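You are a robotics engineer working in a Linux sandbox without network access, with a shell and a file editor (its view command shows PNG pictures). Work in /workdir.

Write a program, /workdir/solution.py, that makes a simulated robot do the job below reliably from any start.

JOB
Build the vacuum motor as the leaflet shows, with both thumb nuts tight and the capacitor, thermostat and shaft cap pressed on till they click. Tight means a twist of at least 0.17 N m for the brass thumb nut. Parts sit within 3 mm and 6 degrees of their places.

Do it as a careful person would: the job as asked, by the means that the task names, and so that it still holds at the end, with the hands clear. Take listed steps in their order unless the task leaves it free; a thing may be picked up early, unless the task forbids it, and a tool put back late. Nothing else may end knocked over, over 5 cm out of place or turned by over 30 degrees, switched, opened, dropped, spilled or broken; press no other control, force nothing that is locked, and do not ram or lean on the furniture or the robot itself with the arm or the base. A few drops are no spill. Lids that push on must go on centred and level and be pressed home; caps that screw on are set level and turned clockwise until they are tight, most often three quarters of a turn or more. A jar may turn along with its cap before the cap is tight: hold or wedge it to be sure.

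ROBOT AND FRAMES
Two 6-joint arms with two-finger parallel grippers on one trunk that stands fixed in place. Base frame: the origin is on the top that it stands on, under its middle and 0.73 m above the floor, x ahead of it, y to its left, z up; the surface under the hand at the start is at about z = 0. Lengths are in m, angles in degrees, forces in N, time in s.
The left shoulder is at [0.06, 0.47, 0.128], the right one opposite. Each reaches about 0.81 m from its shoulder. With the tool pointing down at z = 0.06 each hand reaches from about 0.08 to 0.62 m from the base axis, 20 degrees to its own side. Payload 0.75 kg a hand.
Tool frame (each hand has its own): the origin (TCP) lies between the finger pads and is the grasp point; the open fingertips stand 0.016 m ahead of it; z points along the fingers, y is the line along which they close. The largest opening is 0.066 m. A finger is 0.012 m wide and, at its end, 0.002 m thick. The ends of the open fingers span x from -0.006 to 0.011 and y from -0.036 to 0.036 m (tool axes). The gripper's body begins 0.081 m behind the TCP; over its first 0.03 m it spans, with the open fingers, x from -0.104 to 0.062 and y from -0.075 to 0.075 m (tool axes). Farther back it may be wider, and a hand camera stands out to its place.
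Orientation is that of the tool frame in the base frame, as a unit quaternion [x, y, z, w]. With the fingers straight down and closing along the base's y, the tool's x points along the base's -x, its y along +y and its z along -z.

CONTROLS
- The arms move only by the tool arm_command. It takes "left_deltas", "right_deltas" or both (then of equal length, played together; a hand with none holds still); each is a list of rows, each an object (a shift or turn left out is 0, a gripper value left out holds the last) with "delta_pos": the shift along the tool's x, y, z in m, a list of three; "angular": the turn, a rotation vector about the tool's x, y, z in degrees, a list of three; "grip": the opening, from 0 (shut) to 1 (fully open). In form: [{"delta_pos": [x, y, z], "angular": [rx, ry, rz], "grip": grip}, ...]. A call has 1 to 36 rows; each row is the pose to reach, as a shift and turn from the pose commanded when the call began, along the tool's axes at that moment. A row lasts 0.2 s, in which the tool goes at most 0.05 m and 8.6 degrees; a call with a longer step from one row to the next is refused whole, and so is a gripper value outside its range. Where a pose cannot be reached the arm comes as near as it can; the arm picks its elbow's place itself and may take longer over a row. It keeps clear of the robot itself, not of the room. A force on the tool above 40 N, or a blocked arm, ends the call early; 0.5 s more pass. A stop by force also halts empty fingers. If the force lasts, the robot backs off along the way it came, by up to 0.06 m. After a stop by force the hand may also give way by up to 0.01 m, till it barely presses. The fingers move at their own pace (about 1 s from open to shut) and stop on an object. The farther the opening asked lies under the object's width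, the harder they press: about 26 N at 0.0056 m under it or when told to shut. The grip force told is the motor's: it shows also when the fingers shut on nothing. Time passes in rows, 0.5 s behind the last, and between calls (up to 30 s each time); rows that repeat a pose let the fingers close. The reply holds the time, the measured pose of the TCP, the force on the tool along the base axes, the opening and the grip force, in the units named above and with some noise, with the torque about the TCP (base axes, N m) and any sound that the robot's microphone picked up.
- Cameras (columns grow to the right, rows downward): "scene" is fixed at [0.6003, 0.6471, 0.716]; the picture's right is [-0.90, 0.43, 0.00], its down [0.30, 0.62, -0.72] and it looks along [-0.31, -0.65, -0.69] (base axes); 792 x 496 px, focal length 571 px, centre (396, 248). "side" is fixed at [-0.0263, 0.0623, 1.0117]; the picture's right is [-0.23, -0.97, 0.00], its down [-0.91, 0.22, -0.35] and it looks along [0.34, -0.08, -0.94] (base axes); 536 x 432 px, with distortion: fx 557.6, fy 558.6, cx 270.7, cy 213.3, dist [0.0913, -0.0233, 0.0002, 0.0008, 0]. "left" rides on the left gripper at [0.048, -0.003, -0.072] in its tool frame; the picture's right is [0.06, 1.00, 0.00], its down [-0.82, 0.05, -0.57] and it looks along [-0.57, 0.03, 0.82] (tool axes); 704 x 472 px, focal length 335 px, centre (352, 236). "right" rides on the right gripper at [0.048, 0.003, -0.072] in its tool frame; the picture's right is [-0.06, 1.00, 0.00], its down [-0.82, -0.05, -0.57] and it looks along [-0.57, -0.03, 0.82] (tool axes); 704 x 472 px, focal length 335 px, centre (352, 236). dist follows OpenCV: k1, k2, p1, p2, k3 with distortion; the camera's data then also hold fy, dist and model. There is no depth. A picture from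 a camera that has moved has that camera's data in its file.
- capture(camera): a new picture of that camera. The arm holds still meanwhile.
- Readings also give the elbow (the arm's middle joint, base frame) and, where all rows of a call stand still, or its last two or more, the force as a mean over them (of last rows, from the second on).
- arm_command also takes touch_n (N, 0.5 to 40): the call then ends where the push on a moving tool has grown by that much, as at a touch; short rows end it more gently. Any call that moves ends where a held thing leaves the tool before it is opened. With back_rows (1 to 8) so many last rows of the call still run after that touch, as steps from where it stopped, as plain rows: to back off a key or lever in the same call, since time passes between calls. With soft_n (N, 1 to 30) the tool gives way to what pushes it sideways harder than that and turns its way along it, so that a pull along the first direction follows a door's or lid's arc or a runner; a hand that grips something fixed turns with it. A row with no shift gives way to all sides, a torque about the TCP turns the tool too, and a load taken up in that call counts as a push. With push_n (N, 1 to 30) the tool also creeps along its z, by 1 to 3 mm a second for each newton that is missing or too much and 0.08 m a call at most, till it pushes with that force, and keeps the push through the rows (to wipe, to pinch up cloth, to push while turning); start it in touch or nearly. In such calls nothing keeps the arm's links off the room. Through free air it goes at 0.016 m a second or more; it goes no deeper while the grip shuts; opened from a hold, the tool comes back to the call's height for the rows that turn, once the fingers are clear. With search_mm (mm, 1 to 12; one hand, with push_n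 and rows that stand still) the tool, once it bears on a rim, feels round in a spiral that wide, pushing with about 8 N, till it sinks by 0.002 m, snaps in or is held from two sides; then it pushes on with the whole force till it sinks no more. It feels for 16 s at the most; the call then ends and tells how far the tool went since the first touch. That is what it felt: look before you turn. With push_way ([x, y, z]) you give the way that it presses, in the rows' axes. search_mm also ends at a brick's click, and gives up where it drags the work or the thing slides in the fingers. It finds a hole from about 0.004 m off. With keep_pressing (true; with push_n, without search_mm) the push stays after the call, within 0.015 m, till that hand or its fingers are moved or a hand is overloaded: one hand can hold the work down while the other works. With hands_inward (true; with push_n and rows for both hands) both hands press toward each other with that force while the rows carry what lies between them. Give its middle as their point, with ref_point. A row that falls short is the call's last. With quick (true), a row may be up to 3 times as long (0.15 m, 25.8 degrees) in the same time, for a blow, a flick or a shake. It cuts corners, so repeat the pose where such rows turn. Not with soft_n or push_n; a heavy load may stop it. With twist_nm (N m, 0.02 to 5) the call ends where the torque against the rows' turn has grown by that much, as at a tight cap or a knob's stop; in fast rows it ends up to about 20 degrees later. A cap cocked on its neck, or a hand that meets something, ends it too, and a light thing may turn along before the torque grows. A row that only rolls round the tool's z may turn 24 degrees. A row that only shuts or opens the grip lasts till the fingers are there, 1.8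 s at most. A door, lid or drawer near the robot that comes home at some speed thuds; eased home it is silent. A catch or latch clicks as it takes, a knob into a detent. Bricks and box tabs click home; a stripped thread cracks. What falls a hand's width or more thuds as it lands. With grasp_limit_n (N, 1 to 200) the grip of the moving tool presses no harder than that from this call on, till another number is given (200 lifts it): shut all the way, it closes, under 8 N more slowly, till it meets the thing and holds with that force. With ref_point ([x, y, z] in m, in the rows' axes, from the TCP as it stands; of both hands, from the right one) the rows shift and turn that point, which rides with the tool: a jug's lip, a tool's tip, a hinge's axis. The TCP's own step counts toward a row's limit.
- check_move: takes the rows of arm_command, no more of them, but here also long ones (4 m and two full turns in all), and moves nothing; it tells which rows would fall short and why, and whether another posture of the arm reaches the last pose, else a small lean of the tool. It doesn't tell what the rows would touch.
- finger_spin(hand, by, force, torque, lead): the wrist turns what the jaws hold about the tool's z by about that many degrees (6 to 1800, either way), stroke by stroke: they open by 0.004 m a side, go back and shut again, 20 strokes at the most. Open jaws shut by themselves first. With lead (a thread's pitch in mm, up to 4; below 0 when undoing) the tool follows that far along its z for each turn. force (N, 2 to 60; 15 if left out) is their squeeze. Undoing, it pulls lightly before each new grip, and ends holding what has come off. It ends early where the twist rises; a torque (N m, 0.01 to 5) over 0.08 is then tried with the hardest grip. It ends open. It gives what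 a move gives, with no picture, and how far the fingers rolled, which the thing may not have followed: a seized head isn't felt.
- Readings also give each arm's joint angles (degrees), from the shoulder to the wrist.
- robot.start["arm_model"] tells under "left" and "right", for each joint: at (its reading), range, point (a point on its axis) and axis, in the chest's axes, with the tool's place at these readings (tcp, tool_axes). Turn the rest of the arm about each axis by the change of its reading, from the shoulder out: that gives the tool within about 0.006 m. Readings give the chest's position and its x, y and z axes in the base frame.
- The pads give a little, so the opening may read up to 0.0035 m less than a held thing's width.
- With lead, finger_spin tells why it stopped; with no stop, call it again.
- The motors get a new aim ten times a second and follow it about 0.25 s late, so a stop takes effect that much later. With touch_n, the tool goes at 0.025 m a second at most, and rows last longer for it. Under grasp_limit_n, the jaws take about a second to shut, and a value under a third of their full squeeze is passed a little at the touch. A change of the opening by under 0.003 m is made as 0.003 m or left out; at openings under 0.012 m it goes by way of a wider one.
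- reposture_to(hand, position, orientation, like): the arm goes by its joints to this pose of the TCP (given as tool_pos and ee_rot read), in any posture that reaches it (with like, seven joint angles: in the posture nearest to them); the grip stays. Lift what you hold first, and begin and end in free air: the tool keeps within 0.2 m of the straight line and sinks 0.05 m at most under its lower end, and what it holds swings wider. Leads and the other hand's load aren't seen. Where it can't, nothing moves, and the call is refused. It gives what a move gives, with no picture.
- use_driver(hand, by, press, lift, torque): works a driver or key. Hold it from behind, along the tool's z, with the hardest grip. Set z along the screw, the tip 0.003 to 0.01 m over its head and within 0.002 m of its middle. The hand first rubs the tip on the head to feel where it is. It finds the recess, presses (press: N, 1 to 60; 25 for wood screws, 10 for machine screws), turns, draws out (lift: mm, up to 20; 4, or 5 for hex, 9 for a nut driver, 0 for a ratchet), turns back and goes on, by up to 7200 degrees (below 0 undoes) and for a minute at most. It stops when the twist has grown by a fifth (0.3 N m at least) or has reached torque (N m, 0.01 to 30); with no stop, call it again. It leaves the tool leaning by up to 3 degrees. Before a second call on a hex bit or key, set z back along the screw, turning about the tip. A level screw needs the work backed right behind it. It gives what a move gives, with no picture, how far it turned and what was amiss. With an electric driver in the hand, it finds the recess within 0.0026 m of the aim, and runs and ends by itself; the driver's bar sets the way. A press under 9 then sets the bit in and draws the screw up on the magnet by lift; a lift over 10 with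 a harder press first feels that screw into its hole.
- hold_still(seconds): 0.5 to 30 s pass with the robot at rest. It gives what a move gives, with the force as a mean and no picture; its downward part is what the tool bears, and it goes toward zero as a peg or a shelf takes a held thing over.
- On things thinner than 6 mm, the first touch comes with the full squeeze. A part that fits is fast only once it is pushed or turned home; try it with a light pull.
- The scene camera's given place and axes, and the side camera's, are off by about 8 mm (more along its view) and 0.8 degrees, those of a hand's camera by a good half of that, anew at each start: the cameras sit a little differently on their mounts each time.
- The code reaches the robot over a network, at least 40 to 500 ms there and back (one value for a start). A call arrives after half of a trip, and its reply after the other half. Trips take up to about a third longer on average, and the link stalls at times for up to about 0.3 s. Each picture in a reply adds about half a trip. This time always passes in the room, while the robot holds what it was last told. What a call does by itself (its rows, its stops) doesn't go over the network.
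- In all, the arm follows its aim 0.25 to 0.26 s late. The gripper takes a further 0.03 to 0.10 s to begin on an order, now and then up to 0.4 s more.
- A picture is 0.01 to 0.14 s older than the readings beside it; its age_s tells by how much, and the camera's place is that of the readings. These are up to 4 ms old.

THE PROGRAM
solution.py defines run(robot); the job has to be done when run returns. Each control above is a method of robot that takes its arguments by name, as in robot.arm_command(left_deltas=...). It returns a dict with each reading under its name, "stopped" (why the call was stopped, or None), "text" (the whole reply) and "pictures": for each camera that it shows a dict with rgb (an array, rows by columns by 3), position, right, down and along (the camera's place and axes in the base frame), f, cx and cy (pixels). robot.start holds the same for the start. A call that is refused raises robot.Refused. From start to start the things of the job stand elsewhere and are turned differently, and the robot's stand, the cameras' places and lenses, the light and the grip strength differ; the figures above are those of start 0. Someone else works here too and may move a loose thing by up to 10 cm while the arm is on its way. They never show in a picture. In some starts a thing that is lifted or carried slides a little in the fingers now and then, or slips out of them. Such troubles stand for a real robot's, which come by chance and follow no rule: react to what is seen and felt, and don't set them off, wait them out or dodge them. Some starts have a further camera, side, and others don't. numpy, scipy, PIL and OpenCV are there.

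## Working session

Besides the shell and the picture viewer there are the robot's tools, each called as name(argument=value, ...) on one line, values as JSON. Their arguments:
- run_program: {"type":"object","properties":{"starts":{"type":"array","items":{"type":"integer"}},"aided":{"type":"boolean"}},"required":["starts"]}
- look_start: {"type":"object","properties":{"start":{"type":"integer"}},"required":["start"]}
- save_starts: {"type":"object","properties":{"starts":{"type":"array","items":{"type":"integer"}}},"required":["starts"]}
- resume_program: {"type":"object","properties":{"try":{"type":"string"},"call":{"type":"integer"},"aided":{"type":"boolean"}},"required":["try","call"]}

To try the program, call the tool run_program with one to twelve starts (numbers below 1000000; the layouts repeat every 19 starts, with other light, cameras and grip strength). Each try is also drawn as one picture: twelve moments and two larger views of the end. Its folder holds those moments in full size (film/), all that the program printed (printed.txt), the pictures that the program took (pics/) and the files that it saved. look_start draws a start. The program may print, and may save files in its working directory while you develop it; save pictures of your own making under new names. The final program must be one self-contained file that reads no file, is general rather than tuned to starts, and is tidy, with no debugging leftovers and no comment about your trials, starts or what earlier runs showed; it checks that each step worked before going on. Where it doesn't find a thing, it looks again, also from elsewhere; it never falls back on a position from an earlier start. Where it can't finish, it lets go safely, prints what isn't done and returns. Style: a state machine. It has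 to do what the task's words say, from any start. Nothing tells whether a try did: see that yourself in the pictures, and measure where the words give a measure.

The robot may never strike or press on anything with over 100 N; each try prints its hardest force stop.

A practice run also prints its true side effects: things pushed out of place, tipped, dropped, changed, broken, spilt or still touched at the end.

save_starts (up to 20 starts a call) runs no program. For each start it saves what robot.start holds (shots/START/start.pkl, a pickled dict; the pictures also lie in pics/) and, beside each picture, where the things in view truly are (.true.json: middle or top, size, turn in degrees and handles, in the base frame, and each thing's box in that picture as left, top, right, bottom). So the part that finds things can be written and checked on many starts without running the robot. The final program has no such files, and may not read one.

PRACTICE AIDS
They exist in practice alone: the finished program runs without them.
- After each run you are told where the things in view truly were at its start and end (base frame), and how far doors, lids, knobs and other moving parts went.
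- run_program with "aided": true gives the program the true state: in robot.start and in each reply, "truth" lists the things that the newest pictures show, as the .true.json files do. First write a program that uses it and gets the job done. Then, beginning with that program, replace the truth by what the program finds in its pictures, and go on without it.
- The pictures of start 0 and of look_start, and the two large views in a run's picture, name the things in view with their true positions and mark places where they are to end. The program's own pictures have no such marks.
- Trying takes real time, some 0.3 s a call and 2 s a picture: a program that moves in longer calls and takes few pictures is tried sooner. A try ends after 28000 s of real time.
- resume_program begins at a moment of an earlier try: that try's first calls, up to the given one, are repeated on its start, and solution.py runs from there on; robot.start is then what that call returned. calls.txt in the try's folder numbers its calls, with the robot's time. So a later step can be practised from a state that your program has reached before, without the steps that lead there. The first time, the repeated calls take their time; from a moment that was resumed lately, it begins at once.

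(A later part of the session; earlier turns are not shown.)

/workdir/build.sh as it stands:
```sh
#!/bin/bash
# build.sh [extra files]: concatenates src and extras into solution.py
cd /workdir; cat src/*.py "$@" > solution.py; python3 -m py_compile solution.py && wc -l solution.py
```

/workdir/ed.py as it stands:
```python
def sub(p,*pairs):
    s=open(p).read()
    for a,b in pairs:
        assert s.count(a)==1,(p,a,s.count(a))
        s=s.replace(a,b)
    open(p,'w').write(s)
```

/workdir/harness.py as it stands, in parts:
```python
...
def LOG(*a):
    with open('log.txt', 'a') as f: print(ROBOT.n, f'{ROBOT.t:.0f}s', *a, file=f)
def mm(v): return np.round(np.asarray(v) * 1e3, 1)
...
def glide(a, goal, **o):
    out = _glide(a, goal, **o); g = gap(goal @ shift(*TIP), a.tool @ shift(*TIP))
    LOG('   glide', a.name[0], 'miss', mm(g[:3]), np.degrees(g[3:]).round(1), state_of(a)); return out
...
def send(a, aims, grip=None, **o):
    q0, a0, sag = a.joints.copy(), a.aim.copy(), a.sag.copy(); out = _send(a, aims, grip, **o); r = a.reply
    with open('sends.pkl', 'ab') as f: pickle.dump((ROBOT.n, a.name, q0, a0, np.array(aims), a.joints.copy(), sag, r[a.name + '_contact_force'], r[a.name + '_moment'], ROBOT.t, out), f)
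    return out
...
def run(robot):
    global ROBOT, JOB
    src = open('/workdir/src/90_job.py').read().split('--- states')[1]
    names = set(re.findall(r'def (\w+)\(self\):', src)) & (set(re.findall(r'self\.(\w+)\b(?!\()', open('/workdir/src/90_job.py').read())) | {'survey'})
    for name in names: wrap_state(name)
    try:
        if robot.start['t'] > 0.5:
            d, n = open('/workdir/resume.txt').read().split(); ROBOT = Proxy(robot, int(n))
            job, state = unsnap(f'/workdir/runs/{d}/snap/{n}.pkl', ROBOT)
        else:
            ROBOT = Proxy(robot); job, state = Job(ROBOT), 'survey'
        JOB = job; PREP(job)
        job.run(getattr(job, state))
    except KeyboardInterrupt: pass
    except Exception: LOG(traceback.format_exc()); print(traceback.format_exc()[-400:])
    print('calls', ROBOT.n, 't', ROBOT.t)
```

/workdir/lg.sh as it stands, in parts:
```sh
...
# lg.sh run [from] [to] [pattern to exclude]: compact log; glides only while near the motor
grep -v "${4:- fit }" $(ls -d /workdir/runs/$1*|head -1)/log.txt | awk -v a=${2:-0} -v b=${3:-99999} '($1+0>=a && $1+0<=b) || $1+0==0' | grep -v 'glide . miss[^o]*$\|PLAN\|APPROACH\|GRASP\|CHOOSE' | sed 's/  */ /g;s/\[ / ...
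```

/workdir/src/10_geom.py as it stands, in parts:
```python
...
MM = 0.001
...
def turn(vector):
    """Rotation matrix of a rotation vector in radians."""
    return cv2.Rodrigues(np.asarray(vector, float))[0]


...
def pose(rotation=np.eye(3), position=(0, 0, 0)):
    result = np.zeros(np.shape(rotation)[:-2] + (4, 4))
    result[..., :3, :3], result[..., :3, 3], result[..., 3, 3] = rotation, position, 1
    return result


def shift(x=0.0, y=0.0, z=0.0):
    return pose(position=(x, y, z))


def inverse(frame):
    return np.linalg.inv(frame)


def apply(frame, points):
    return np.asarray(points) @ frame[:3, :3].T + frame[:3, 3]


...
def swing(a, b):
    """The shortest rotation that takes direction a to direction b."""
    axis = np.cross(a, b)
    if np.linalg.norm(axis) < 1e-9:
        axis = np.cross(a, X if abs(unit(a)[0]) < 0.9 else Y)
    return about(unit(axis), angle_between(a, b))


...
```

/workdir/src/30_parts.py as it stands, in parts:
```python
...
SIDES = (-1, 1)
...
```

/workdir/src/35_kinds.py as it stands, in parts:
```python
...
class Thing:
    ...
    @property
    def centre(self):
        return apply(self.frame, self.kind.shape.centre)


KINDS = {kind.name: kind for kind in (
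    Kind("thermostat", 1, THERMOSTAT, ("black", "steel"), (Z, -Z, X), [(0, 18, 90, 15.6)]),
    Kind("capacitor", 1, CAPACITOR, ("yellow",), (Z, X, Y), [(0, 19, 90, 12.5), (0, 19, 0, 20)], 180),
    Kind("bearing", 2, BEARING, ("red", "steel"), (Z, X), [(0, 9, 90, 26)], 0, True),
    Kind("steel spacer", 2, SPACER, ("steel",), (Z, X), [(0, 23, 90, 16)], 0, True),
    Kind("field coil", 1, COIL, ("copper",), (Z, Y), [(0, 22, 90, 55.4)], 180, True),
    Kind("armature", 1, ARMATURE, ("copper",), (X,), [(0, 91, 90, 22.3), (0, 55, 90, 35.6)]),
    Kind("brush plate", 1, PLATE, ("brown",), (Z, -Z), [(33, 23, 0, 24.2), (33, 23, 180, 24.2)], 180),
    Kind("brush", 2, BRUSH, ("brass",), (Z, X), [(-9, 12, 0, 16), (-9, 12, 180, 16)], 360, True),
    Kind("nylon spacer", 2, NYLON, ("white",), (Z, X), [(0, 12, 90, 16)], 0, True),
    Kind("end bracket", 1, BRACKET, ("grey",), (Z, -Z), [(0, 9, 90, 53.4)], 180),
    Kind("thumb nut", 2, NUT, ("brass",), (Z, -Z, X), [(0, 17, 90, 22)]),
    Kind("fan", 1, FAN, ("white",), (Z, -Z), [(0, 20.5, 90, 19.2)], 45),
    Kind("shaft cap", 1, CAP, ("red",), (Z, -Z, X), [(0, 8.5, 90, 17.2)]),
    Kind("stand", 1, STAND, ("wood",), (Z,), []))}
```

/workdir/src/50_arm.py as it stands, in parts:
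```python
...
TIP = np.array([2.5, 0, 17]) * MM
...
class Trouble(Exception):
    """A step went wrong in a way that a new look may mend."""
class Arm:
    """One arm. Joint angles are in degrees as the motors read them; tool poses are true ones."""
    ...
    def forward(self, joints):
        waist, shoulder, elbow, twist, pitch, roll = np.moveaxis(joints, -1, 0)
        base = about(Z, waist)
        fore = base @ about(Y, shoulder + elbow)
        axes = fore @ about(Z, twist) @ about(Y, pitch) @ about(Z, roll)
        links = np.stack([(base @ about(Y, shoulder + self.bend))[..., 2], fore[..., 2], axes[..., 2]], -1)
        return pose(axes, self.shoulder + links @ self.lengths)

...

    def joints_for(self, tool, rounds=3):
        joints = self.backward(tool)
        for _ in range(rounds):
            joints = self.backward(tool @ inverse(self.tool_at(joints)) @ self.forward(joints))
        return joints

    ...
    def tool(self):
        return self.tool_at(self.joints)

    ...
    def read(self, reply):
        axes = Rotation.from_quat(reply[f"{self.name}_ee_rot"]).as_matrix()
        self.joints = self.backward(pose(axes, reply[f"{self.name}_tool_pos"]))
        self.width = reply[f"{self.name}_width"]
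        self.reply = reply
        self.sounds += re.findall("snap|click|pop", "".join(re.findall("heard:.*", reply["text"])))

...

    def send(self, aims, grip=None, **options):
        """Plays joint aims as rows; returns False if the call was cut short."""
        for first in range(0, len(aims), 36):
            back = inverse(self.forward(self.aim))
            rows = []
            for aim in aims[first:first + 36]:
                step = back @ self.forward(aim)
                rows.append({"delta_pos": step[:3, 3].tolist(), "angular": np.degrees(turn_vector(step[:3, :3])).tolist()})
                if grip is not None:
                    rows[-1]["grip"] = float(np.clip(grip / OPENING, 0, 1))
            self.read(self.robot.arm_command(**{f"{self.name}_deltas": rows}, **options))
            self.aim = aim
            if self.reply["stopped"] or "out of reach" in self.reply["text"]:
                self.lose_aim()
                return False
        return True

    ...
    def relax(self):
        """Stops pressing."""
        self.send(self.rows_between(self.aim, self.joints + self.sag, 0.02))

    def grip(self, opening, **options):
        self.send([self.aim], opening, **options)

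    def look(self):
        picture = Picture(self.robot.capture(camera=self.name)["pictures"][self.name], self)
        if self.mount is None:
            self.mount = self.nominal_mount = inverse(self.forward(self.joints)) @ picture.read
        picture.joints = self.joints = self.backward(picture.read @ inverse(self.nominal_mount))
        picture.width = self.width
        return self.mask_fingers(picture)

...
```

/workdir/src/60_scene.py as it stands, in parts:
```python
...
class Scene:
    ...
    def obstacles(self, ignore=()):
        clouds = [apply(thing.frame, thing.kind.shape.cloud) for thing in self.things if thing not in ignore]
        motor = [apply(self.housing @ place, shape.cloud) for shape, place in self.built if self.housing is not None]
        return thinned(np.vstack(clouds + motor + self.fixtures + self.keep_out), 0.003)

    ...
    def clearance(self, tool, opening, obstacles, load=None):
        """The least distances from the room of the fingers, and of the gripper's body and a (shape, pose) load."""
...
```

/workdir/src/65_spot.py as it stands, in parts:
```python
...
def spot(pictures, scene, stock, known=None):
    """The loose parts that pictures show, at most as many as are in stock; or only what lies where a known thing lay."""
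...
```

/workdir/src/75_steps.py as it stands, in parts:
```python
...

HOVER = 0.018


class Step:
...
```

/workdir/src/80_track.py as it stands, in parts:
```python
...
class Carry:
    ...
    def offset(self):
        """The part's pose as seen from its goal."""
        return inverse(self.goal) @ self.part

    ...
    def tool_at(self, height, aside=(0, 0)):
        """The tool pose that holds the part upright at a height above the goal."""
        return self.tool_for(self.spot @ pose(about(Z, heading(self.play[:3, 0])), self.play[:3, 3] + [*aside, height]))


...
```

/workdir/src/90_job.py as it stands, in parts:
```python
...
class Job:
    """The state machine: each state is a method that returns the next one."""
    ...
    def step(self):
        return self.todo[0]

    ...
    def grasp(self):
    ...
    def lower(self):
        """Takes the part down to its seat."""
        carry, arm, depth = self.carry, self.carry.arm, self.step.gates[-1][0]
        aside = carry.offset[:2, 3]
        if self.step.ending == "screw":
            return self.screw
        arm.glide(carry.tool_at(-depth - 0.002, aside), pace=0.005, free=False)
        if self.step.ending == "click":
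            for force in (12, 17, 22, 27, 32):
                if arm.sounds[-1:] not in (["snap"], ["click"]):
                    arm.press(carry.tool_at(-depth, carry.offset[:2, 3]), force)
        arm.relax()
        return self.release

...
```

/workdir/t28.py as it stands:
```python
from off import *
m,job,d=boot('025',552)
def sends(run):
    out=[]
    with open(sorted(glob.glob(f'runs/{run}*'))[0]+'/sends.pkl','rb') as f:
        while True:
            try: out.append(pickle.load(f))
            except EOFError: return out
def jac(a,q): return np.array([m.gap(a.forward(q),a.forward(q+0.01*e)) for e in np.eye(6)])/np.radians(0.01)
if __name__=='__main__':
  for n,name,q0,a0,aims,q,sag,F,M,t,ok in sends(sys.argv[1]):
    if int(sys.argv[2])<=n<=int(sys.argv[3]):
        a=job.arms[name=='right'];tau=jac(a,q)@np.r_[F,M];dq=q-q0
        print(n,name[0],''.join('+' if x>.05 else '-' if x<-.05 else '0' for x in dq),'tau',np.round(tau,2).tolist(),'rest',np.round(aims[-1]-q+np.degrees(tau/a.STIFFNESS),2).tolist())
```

```bash
cd /workdir && cat > t29.py <<'E'
from t28 import *
S=[s for r in ('022','023','024','025','026') for s in sends(r)]
def last_way(a0,aims,q0,q):
    A=np.vstack([a0,aims]);D=np.diff(A,axis=0);w=np.zeros(6)
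    for d in D: w=np.where(abs(d)>1e-4,np.sign(d),w)
    return w
def sim(qs,qf,r,qm,gq,verbose=False):
    st={};out=[]
    for n,name,q0,a0,aims,q,sag,F,M,t,ok in S:
        if name not in st: st[name]=[np.c_[m.Arm.SAG,m.Arm.FRICTION].astype(float),np.tile(np.diag([.25,.02]),(6,1,1))]
        x,P=st[name];w=last_way(a0,aims,q0,q);dq=q-q0;far=abs(dq).max()
        P[:,0,0]+=(qs*m.Arm.FRICTION)**2+(qm*far*m.Arm.FRICTION)**2+(gq*m.Arm.FRICTION)**2*(not w.any());P[:,1,1]+=(qf*m.Arm.FRICTION)**2
        H=np.c_[np.ones(6),w];e=aims[-1]-q-(H*x).sum(1)
        use=(w*dq>0.06)|(w*e>0)
        if F[2]>6.5: continue
        PH=np.einsum('jab,jb->ja',P,H);Sv=(PH*H).sum(1)+(r*m.Arm.FRICTION)**2
        K=PH/Sv[:,None]*use[:,None]
        if far<12 and w.any(): out.append(np.where(w*dq>0.15,[e,aims[-1]-q-sag-w*m.Arm.FRICTION],np.nan))
        x+=K*e[:,None];P-=K[:,:,None]*PH[:,None,:]
        if verbose and n%25==0: print(n,name,np.round(x.T,2).tolist())
    o=np.array(out);return np.sqrt(np.nanmean(o**2,0)).round(2),np.nanmedian(abs(o),0).round(2)
np.set_printoptions(precision=2)
print(sim(.1,.03,.3,.03,.3,True))
for p in [(.1,.03,.2,.03,.3),(.2,.03,.3,.03,.3),(.05,.03,.3,.03,.3),(.1,.1,.3,.03,.3),(.1,.03,.3,.1,.3),(.1,.03,.5,.03,.3),(.1,.03,.3,.03,0)]: print(p,sim(*p)[0][0])
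E
python3 t29.py
```

```text
125 left [[0.1, -1.31, -0.33, 0.02, -0.2, 0.06], [0.07, 0.55, 0.47, 0.07, 0.26, -0.02]]
150 left [[0.13, -2.02, -1.16, 0.15, 0.3, -0.6], [0.13, 1.26, 0.51, 1.26, 0.44, 1.05]]
200 left [[0.18, -1.85, 0.1, -1.27, -0.35, -0.21], [0.17, 0.77, 0.28, 0.4, 0.19, 0.3]]
225 left [[0.31, -1.44, -0.52, -0.73, -0.17, -0.28], [0.12, 0.61, 0.3, 0.23, 0.17, 0.26]]
250 left [[0.21, -1.84, -0.45, -0.3, -0.18, -0.58], [0.11, 0.57, 0.33, 0.23, 0.21, 0.23]]
325 right [[-0.07, -1.59, -0.82, 0.04, -0.12, 0.07], [0.21, 0.68, 0.53, 0.19, 0.19, 0.3]]
350 left [[0.24, -1.45, -0.68, -0.38, -0.12, -0.15], [0.15, 0.75, 0.36, 0.25, 0.12, 0.06]]
375 left [[0.04, -1.43, -0.14, -1.02, -0.23, 0.24], [0.16, 0.73, 0.37, 0.17, 0.1, 0.06]]
475 right [[-0.03, -1.09, -0.32, 0.06, -0.25, -0.31], [0.19, 0.62, 0.47, 0.15, 0.11, 0.18]]
575 left [[0.24, -1.66, -0.4, -0.75, -0.08, -0.09], [0.13, 0.67, 0.36, 0.06, 0.2, 0.13]]
(array([[0.16, 0.35, 0.28, 1.76, 0.27, 1.78],
       [0.17, 0.29, 0.26, 1.57, 0.28, 1.64]]), array([[0.11, 0.16, 0.17, 0.22, 0.2 , 0.24],
       [0.1 , 0.15, 0.14, 0.19, 0.18, 0.29]]))
(0.1, 0.03, 0.2, 0.03, 0.3) [0.17 0.35 0.28 1.77 0.28 1.81]
(0.2, 0.03, 0.3, 0.03, 0.3) [0.16 0.34 0.28 1.76 0.28 1.78]
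(0.05, 0.03, 0.3, 0.03, 0.3) [0.16 0.35 0.28 1.76 0.27 1.78]
(0.1, 0.1, 0.3, 0.03, 0.3) [0.17 0.43 0.29 1.74 0.29 1.87]
(0.1, 0.03, 0.3, 0.1, 0.3) [0.17 0.35 0.28 1.8  0.27 1.83]
(0.1, 0.03, 0.5, 0.03, 0.3) [0.16 0.34 0.28 1.75 0.27 1.75]
(0.1, 0.03, 0.3, 0.03, 0) [0.16 0.36 0.28 1.78 0.27 1.8 ]
```

```bash
cd /workdir && cat > exp.py <<'E'
def screw(self):
    carry, arm, scene = self.carry, self.carry.arm, self.scene
    aside = carry.offset[:2, 3]
    arm.glide(carry.tool_at(-0.007, aside), pace=0.003, free=False)
    R=np.eye(6)[5]
    def roll(to, rate=20, **o):
        n=max(1,math.ceil(abs(to-arm.aim[5])/rate)); d=to-arm.aim[5]
        return arm.send([arm.aim+R*d*(k+1)/n for k in range(n)], **o)
    def st(): r=arm.reply; return f"z{carry.offset[2,3]*1e3:.1f} xy{mm(carry.offset[:2,3])} lag{arm.aim[5]-arm.joints[5]:.1f} Mz{r[arm.name+'_moment'][2]} Fz{r[arm.name+'_contact_force'][2]} w{arm.width*1e3:.1f}"
    r0=arm.aim[5]; total=0; tight=0
    for stroke in range(24):
        out=[]
        while arm.aim[5]<r0+69:
            d=min(3 if tight else 16, r0+70-arm.aim[5]); roll(arm.aim[5]+d); total+=d
            out.append(arm.reply[arm.name+'_moment'][2])
            if tight or abs(out[-1])>0.13: tight+=1; LOG('   ',total,st())
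            if tight>30: break
        LOG(stroke,total,out,st())
        if tight>30: break
        arm.grip(0.028)
        roll(r0-10)
        if stroke in (4,9):
            arm.glide(shift(z=-0.002)@arm.tool,free=False)
        arm.grip(0)
    arm.grip(0.028)
    return None
Job.screw=screw
E
./build.sh harness.py exp.py; echo "025_start2 552" > resume.txt
```

```text
2025 solution.py
```

resume_program(try="025_start2", call=552)

```text
start 2: the program ran to its end; ended at 1437 s after 196 calls; force stops 0; side effects: none; picture: runs/027_start2/film.png
truly, at the start (base frame, m): motor housing middle [0.318, 0.085, 0.092], turned -90.0 degrees; ball bearing middle [0.28, 0.214, 0.018], turned -18.0 degrees; ball bearing middle [0.374, -0.283, 0.018], turned 163.0 degrees; long steel spacer middle [0.175, 0.339, 0.016], turned -57.0 degrees; short nylon spacer middle [0.258, -0.179, 0.022], turned 114.0 degrees; long steel spacer middle [0.233, 0.31, 0.028], turned 87.0 degrees; short nylon spacer middle [0.398, -0.225, 0.022], turned 7.0 degrees; field coil middle [0.365, 0.412, 0.03], turned -96.0 degrees; armature middle [0.359, -0.046, 0.031], turned -71.0 degrees; brush plate middle [0.458, 0.3, 0.029], turned -90.0 degrees; carbon brush middle [0.345, 0.279, 0.021], turned -30.0 degrees; carbon brush middle [0.428, -0.134, 0.021], turned -139.0 degrees; end bracket middle [0.471, 0.138, 0.019], turned -107.0 degrees; cooling fan middle [0.331, -0.159, 0.024], turned 30.0 degrees; brass thumb nut middle [0.225, -0.065, 0.023], turned -51.0 degrees; brass thumb nut middle [0.484, -0.182, 0.023], turned 90.0 degrees
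truly, at the end (base frame, m): motor housing middle [0.318, 0.086, 0.092], turned -91.0 degrees; ball bearing middle [0.318, 0.086, 0.062], turned 162.0 degrees; ball bearing middle [0.374, -0.283, 0.018], turned 163.0 degrees; long steel spacer middle [0.318, 0.047, 0.072], turned 50.0 degrees; short nylon spacer middle [0.319, 0.125, 0.143], turned 129.0 degrees; long steel spacer middle [0.32, 0.124, 0.072], turned 74.0 degrees; short nylon spacer middle [0.318, 0.048, 0.143], turned 44.0 degrees; field coil middle [0.318, 0.087, 0.099], turned -92.0 degrees; armature middle [0.319, 0.086, 0.124], turned 135.0 degrees; brush plate middle [0.318, 0.087, 0.127], turned -91.0 degrees; carbon brush middle [0.286, 0.087, 0.142], turned 89.0 degrees; carbon brush middle [0.351, 0.087, 0.142], turned -92.0 degrees; end bracket middle [0.319, 0.085, 0.159], turned -91.0 degrees; cooling fan middle [0.332, -0.159, 0.024], turned 30.0 degrees; brass thumb nut middle [0.319, 0.124, 0.17], turned -141.0 degrees; brass thumb nut middle [0.485, -0.182, 0.023], turned 90.0 degrees
calls 748 t 1436.7
```

```bash
cd /workdir && grep -v ' fit \|turn ' runs/027_start2/log.txt | sed 's/  */ /g;s/\[ /[/g;s/ \]/]/g;s/glide . miss.* off /off /;s/ play.*held/ held/;s/np.float64//g' | cut -c1-130
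```

```text
552 0s LOWER thumb nut cpu2
552 0s SCREW thumb nut cpu2
553 1182s off [0.7 0.2 -4.8] [-0. -0.2 0.4] F[0.8, -0.9, 3.7] M[0.25, 0.02, 0.0] w20.4 
558 1188s 0 70.0 [0.06, 0.03, 0.05, 0.08, 0.12] z-6.6 xy[0. 0.6] lag0.7 Mz0.12 Fz11.4 w20.4
566 1199s 1 150.0 [0.04, -0.03, 0.01, 0.08, 0.03] z-8.4 xy[-0.4 2.2] lag0.8 Mz0.03 Fz2.1 w20.8
574 1209s 2 230.0 [0.03, -0.02, 0.06, 0.06, 0.07] z-8.4 xy[-0.2 2.2] lag0.7 Mz0.07 Fz3.3 w20.8
582 1220s 3 310.0 [0.02, 0.01, 0.04, 0.06, 0.07] z-8.9 xy[-0.1 3.] lag0.6 Mz0.07 Fz6.4 w20.4
590 1230s 4 390.0 [-0.02, 0.06, 0.04, 0.07, 0.09] z-9.0 xy[-0.1 3.6] lag0.4 Mz0.09 Fz3.0 w20.8
593 1235s off [-1.3 -0.5 -10.7] [-0.5 0.4 9.5] F[3.4, -5.5, 3.2] M[0.26, 0.04, 0.04] w27.8 
599 1242s 5 469.4907226450323 [0.0, -0.04, 0.06, 0.01, 0.03] z-11.2 xy[-0.4 4.] lag0.4 Mz0.03 Fz1.4 w20.6
607 1252s 6 549.4907226450323 [0.0, 0.04, 0.03, 0.05, -0.03] z-11.4 xy[-0.3 5.2] lag0.3 Mz-0.03 Fz3.3 w20.4
615 1263s 7 629.4907226450323 [0.01, 0.05, 0.0, 0.02, 0.04] z-11.6 xy[-0.4 5.1] lag0.5 Mz0.04 Fz1.1 w20.8
623 1274s 8 709.4907226450323 [0.03, 0.05, 0.07, 0.02, 0.04] z-11.6 xy[-0.4 5.4] lag0.4 Mz0.04 Fz0.1 w20.4
631 1284s 9 789.4907226450323 [0.08, 0.01, 0.0, 0.02, -0.02] z-11.6 xy[-0.5 5.5] lag0.3 Mz-0.02 Fz1.1 w20.4
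634 1289s off [-2.2 -0.4 -13.] [-0.4 0.3 9.4] F[1.6, -3.3, 2.8] M[0.24, 0.02, 0.04] w27.6 
640 1296s 10 868.8760443600938 [0.02, 0.01, 0.03, 0.05, 0.05] z-13.4 xy[-0.3 5.2] lag0.4 Mz0.05 Fz6.2 w20.8
648 1306s 11 948.8760443600938 [0.04, 0.06, 0.03, 0.04, -0.01] z-14.2 xy[-0.5 5.6] lag0.6 Mz-0.01 Fz0.6 w20.4
656 1317s 12 1028.8760443600938 [0.04, 0.03, 0.06, 0.04, 0.02] z-14.2 xy[-0.8 5.7] lag0.4 Mz0.02 Fz-0.1 w20.4
664 1327s 13 1108.8760443600938 [0.03, 0.0, -0.04, 0.02, 0.04] z-14.1 xy[-0.5 5.1] lag0.3 Mz0.04 Fz-1.2 w20.6
672 1337s 14 1188.8760443600938 [-0.01, 0.02, -0.01, 0.03, 0.02] z-14.2 xy[-0.3 5.4] lag0.5 Mz0.02 Fz3.1 w20.4
680 1348s 15 1268.8760443600938 [0.0, -0.01, 0.01, 0.01, 0.03] z-14.3 xy[-0.2 5.5] lag0.1 Mz0.03 Fz3.3 w20.6
688 1358s 16 1348.8760443600938 [0.02, -0.01, 0.01, -0.02, 0.03] z-14.4 xy[-0.4 5.6] lag0.3 Mz0.03 Fz2.5 w20.6
696 1368s 17 1428.8760443600938 [0.02, 0.01, 0.05, 0.05, 0.06] z-14.5 xy[-0.1 5.1] lag0.7 Mz0.06 Fz4.9 w20.4
704 1379s 18 1508.8760443600938 [0.01, -0.01, -0.03, 0.02, 0.02] z-14.5 xy[-0.4 5.2] lag0.3 Mz0.02 Fz-0.1 w20.8
712 1389s 19 1588.8760443600938 [0.02, 0.0, 0.03, -0.03, 0.05] z-14.8 xy[-0.4 5.4] lag0.3 Mz0.05 Fz3.7 w20.6
720 1400s 20 1668.8760443600938 [0.03, 0.05, 0.01, 0.02, 0.06] z-14.8 xy[-1.1 6.8] lag0.3 Mz0.06 Fz0.1 w20.4
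728 1410s 21 1748.8760443600938 [-0.01, 0.0, 0.05, 0.03, -0.01] z-14.7 xy[-0.4 5.7] lag0.3 Mz-0.01 Fz0.0 w20.8
736 1420s 22 1828.8760443600938 [0.04, 0.07, 0.0, 0.03, 0.02] z-14.4 xy[-0.6 5.8] lag0.6 Mz0.02 Fz-0.3 w20.6
744 1431s 23 1908.8760443600938 [0.04, 0.01, -0.01, 0.03, 0.04] z-14.3 xy[-0.4 5.5] lag0.2 Mz0.04 Fz2.4 w20.4
```

```bash
cd /workdir && python3 - <<'E'
from ed import sub
sub('src/50_arm.py',
('''    def send(self, aims, grip=None, **options):
        """Plays joint aims as rows; returns False if the call was cut short."""
        for first in range(0, len(aims), 36):
            back = inverse(self.forward(self.aim))
            rows = []
            for aim in aims[first:first + 36]:
''','''    def send(self, aims, grips=None, **options):
        """Plays joint aims as rows, with one opening or one for each; returns False if the call was cut short."""
        grips = np.broadcast_to(grips, len(aims))
        for first in range(0, len(aims), 36):
            back = inverse(self.forward(self.aim))
            rows = []
            for aim, grip in zip(aims[first:first + 36], grips[first:]):
'''),
('''    def look(self):
''','''    def rolled(self, aim, roll):
        """Rows that roll the wrist alone from an aim to an angle."""
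        return list(np.linspace(aim, np.r_[aim[:5], roll], math.ceil(abs(roll - aim[5]) / 22) + 1)[1:])

    def stroke(self, start, end, wide, tight):
        """Lets go, rolls back, grips again and rolls on; returns the twist against the fingers."""
        back = [self.aim] + self.rolled(self.aim, start)
        on = back[-1:] + self.rolled(back[-1], end)
        if not self.send(back + on + on[-1:] * 2, [wide] * len(back) + [tight] * (len(on) + 2)):
            raise Trouble("the hand was stopped while it turned")
        return self.twist

    @property
    def twist(self):
        return -self.tool[:3, 2] @ self.reply[f"{self.name}_moment"]

    def look(self):
'''),
('''        self.reply = reply
''','''        self.reply = reply
'''))
sub('src/90_job.py',
('''        if self.step.ending == "screw":
            return self.screw
''','''        if self.step.ending == "screw":
            arm.glide(carry.tool_at(-0.008, aside), pace=0.003, free=False)
            return self.centre
'''),
('''    def screw(self):
        return None
''','''    def centre(self):
        """Starts the nut on its thread, then sets the wrist's axis on the stud's and finds how far the hand can roll."""
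        scene, carry, arm = self.scene, self.carry, self.carry.arm
        wide = carry.grasp.width + 0.006
        arm.relax()
        arm.grip(wide)
        tips = apply(carry.goal, (NUT_PINCH - self.step.gates[0][0]) * Z)
        wrist = arm.wrist_at(arm.tool)
        axes = swing(wrist[:3, 2], -carry.spot[:3, 2]) @ wrist[:3, :3]
        arm.glide(pose(axes, tips - axes[:, 2] * TIP[2]) @ inverse(wrist) @ arm.tool, pace=0.003)
        obstacles, self.sweep = scene.obstacles(), []
        for way in SIDES:
            joints = arm.joints.copy()
            for _ in range(18):
                further = joints + way * 5 * np.eye(6)[5]
                if abs(further[5]) < 163 and min(scene.clearance(arm.tool_at(further), wide, obstacles)) > 0.0015:
                    joints = further
            self.sweep.append(joints[5])
        self.turned = 0
        return self.screw

    def screw(self):
        """Runs the nut down by one stroke, with a grip so light that it slips when the nut stops."""
        arm, width = self.carry.arm, self.carry.grasp.width
        twist = arm.stroke(*self.sweep, width + 0.006, width - 0.003)
        self.turned += np.ptp(self.sweep)
        return self.tighten if twist > 0.12 or self.turned > 3600 else self.screw

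    def tighten(self):
        return None
'''))
sub('src/50_arm.py',('''    def joints_for(self, tool, rounds=3):''','''    def wrist_at(self, tool):
        """The frame whose z is the axis of the wrist's roll, for a tool pose."""
        return tool @ inverse(pose(turn(np.radians(self.errors[15:])), self.errors[12:15] * MM))

    def joints_for(self, tool, rounds=3):'''))
sub('src/75_steps.py',("HOVER = 0.018\n","HOVER = 0.018\nNUT_PINCH = 0.013\n"))
E
cat > exp.py <<'E'
def nst(job):
    carry=job.carry;arm=carry.arm;r=arm.reply;w=inverse(carry.goal)@arm.wrist_at(arm.tool)@shift(z=TIP[2])
    return f"tips{mm(w[:3,3])} lag{arm.aim[5]-arm.joints[5]:.1f} tw{arm.twist:.2f} F{r[arm.name+'_contact_force']} w{arm.width*1e3:.1f} g{r[arm.name+'_finger_force']}"
_screw=Job.screw
def screw(self):
    o=_screw(self); LOG('  ',self.turned,nst(self)); return o
def tighten(self):
    arm=self.carry.arm;LOG(self.sweep)
    arm.stroke(self.sweep[0],self.sweep[0]+1,.028,0);LOG(nst(self))
    for k in range(24):
        arm.send(arm.rolled(arm.aim,arm.aim[5]+(1 if k<6 else 3))*3);LOG('  ',round(arm.aim[5]-self.sweep[0]),nst(self))
    arm.grip(.028)
Job.screw,Job.tighten=screw,tighten
E
./build.sh harness.py exp.py; echo "025_start2 552" > resume.txt
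```

```text
2062 solution.py
```

resume_program(try="025_start2", call=552)

```text
start 2: the program ran to its end; ended at 1318 s after 48 calls; force stops 0; side effects: none; picture: runs/028_start2/film.png
truly, at the start (base frame, m): motor housing middle [0.318, 0.085, 0.092], turned -90.0 degrees; ball bearing middle [0.28, 0.214, 0.018], turned -18.0 degrees; ball bearing middle [0.374, -0.283, 0.018], turned 163.0 degrees; long steel spacer middle [0.175, 0.339, 0.016], turned -57.0 degrees; short nylon spacer middle [0.258, -0.179, 0.022], turned 114.0 degrees; long steel spacer middle [0.233, 0.31, 0.028], turned 87.0 degrees; short nylon spacer middle [0.398, -0.225, 0.022], turned 7.0 degrees; field coil middle [0.365, 0.412, 0.03], turned -96.0 degrees; armature middle [0.359, -0.046, 0.031], turned -71.0 degrees; brush plate middle [0.458, 0.3, 0.029], turned -90.0 degrees; carbon brush middle [0.345, 0.279, 0.021], turned -30.0 degrees; carbon brush middle [0.428, -0.134, 0.021], turned -139.0 degrees; end bracket middle [0.471, 0.138, 0.019], turned -107.0 degrees; cooling fan middle [0.331, -0.159, 0.024], turned 30.0 degrees; brass thumb nut middle [0.225, -0.065, 0.023], turned -51.0 degrees; brass thumb nut middle [0.484, -0.182, 0.023], turned 90.0 degrees
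truly, at the end (base frame, m): motor housing middle [0.318, 0.086, 0.092], turned -92.0 degrees; ball bearing middle [0.318, 0.086, 0.062], turned 161.0 degrees; ball bearing middle [0.374, -0.283, 0.018], turned 163.0 degrees; long steel spacer middle [0.317, 0.048, 0.072], turned 50.0 degrees; short nylon spacer middle [0.319, 0.125, 0.142], turned 128.0 degrees; long steel spacer middle [0.32, 0.124, 0.072], turned 74.0 degrees; short nylon spacer middle [0.317, 0.048, 0.142], turned 43.0 degrees; field coil middle [0.318, 0.087, 0.099], turned -92.0 degrees; armature middle [0.318, 0.086, 0.124], turned 135.0 degrees; brush plate middle [0.318, 0.087, 0.127], turned -91.0 degrees; carbon brush middle [0.286, 0.088, 0.142], turned 88.0 degrees; carbon brush middle [0.351, 0.087, 0.142], turned -92.0 degrees; end bracket middle [0.318, 0.085, 0.159], turned -92.0 degrees; cooling fan middle [0.331, -0.159, 0.024], turned 30.0 degrees; brass thumb nut middle [0.319, 0.124, 0.169], turned -66.0 degrees; brass thumb nut middle [0.484, -0.182, 0.023], turned 90.0 degrees
calls 600 t 1317.8
```

```bash
cd /workdir && grep -v ' fit \|SCREW' runs/028_start2/log.txt | sed 's/  */ /g;s/\[ /[/g;s/ \]/]/g;s/glide . miss.* off /off /;s/ play.*held/ held/;s/np.float64//g' | cut -c1-130
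```

```text
552 0s LOWER thumb nut cpu1
553 1182s off [0.6 0.3 -6.5] [0.1 -0.1 0.4] F[1.4, -1.9, 7.2] M[0.31, 0.14, 0.01] w20.4 
553 1182s CENTRE thumb nut cpu1
556 1186s off [-4.5 -0.9 -5.5] [-0.4 2. -0.1] F[-7.0, 7.9, -4.3] M[-0.14, -0.22, 0.01] w28.4 
557 1191s 120.0 tips[-0.2 -0.1 3.6] lag0.1 tw0.04 F[-3.2, 3.8, 3.0] w20.8 g9.1
558 1195s 240.0 tips[-0.1 -0.5 3.5] lag0.3 tw0.03 F[-6.0, 6.7, -0.4] w21.2 g12.7
559 1200s 360.0 tips[0. -1.1 3.1] lag0.3 tw0.05 F[-5.2, 6.6, 0.1] w21.2 g12.3
560 1205s 480.0 tips[-0.2 -0.3 2.7] lag0.4 tw0.04 F[-1.0, 1.9, 2.0] w21.2 g9.3
561 1210s 600.0 tips[-0.1 -0.3 2.4] lag0.3 tw0.05 F[-2.8, 2.5, 0.9] w21.2 g8.9
562 1215s 720.0 tips[0.2 -0.3 2.1] lag0.3 tw0.02 F[-4.3, 5.2, 0.9] w21.0 g9.1
563 1220s 840.0 tips[0.2 0.3 2.] lag0.4 tw0.06 F[-0.5, -0.1, 0.7] w20.8 g8.9
564 1225s 960.0 tips[0.3 0.1 1.7] lag0.1 tw0.03 F[-0.4, -0.5, 0.4] w20.8 g9.4
565 1230s 1080.0 tips[0.2 0.3 1.5] lag0.0 tw0.04 F[-1.2, 0.4, 1.7] w20.8 g10.0
566 1235s 1200.0 tips[0.3 0. 1.2] lag0.4 tw0.02 F[-2.2, 1.1, -0.9] w20.8 g9.2
567 1240s 1320.0 tips[0.3 0.5 1.2] lag0.3 tw0.06 F[1.2, -2.0, 3.7] w20.8 g9.4
568 1245s 1440.0 tips[0.4 0.3 0.8] lag0.1 tw0.06 F[0.0, -1.5, 1.8] w20.8 g9.8
569 1250s 1560.0 tips[0.5 0.5 0.7] lag0.4 tw0.03 F[-1.4, 1.9, 0.5] w20.8 g9.5
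570 1255s 1680.0 tips[0.5 0.9 0.6] lag0.2 tw0.04 F[0.5, -0.4, 0.5] w20.8 g9.4
571 1260s 1800.0 tips[0.4 0.5 0.6] lag0.2 tw-0.00 F[-2.8, 4.0, -0.1] w20.8 g9.4
572 1265s 1920.0 tips[0.5 0.4 0.5] lag0.3 tw0.05 F[1.0, -1.4, 2.1] w20.8 g9.7
573 1270s 2040.0 tips[0.5 0.8 0.5] lag0.2 tw0.04 F[-0.2, -0.8, 0.9] w20.8 g9.6
574 1275s 2160.0 tips[0.7 -0.6 0.5] lag0.8 tw0.15 F[-2.5, 1.8, 0.7] w21.2 g10.4
574 1275s TIGHTEN thumb nut cpu2
574 1275s [(-24.679464156181133), (95.32053584381887)]
575 1279s tips[0.9 1.4 0.8] lag0.5 tw0.13 F[-0.2, -2.0, 1.0] w20.6 g33.3
576 1280s 2 tips[0.9 1.4 0.8] lag0.8 tw0.14 F[-3.1, 2.3, -0.1] w20.6 g33.2
577 1282s 3 tips[0.9 1.4 0.8] lag0.8 tw0.16 F[-2.2, 2.1, 0.0] w20.6 g33.3
578 1284s 4 tips[0.9 1.4 0.8] lag1.1 tw0.17 F[-2.0, 2.2, 0.1] w20.6 g33.4
579 1285s 5 tips[0.9 1.4 0.8] lag0.9 tw0.16 F[-1.5, 2.8, 0.8] w20.6 g32.9
580 1287s 6 tips[0.9 1.4 0.8] lag1.2 tw0.15 F[-2.7, 2.6, 0.2] w20.6 g33.7
581 1288s 7 tips[0.9 1.5 0.8] lag1.1 tw0.14 F[-2.0, 2.2, 0.7] w20.6 g33.2
582 1290s 10 tips[0.9 1.4 0.7] lag1.1 tw0.22 F[-0.8, 0.2, 0.1] w20.6 g32.9
583 1291s 13 tips[0.9 1.4 0.7] lag1.1 tw0.26 F[-0.1, 0.0, 0.1] w20.6 g32.7
584 1293s 16 tips[0.9 1.4 0.7] lag1.6 tw0.27 F[-1.1, 1.1, -0.5] w20.6 g33.2
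585 1294s 19 tips[0.9 1.4 0.7] lag1.4 tw0.25 F[0.1, -0.4, 0.6] w20.6 g33.5
586 1296s 22 tips[0.9 1.4 0.7] lag1.5 tw0.26 F[-2.1, 0.9, -0.5] w20.6 g33.0
587 1298s 25 tips[1. 1.4 0.7] lag1.6 tw0.26 F[-1.4, 0.7, -0.3] w20.8 g33.3
588 1299s 28 tips[1. 1.4 0.7] lag1.2 tw0.24 F[0.6, -0.4, -0.9] w20.8 g32.6
589 1301s 31 tips[0.8 1.3 0.7] lag1.2 tw0.20 F[2.3, -3.7, 1.7] w20.8 g33.3
590 1302s 34 tips[1. 1.4 0.7] lag0.7 tw0.14 F[4.0, -6.1, 4.5] w20.6 g33.3
591 1304s 37 tips[0.9 1.3 0.8] lag0.5 tw0.06 F[0.7, -1.3, 1.5] w20.6 g32.6
592 1306s 40 tips[0.9 1.3 0.8] lag0.5 tw0.11 F[-5.1, 5.4, -0.1] w20.4 g33.1
593 1307s 43 tips[0.8 1.4 0.8] lag0.7 tw0.08 F[-1.8, 1.7, -0.4] w20.4 g33.3
594 1309s 46 tips[0.5 1.4 0.8] lag1.7 tw0.27 F[-0.3, -1.3, 1.3] w20.4 g33.3
595 1310s 49 tips[0.3 1.5 0.8] lag1.7 tw0.32 F[-1.1, 0.0, -0.7] w20.4 g32.9
596 1312s 52 tips[0.4 1.6 0.8] lag2.2 tw0.41 F[0.7, -1.3, 1.6] w20.4 g33.1
597 1313s 55 tips[0.2 1.7 0.6] lag2.1 tw0.36 F[-0.6, -0.7, 1.4] w20.4 g32.8
598 1315s 58 tips[0.2 1.9 0.6] lag2.4 tw0.41 F[1.4, -2.2, 3.7] w20.4 g33.2
599 1316s 61 tips[-0. 2.2 0.6] lag2.2 tw0.42 F[0.9, -1.5, 2.8] w20.4 g32.5
```

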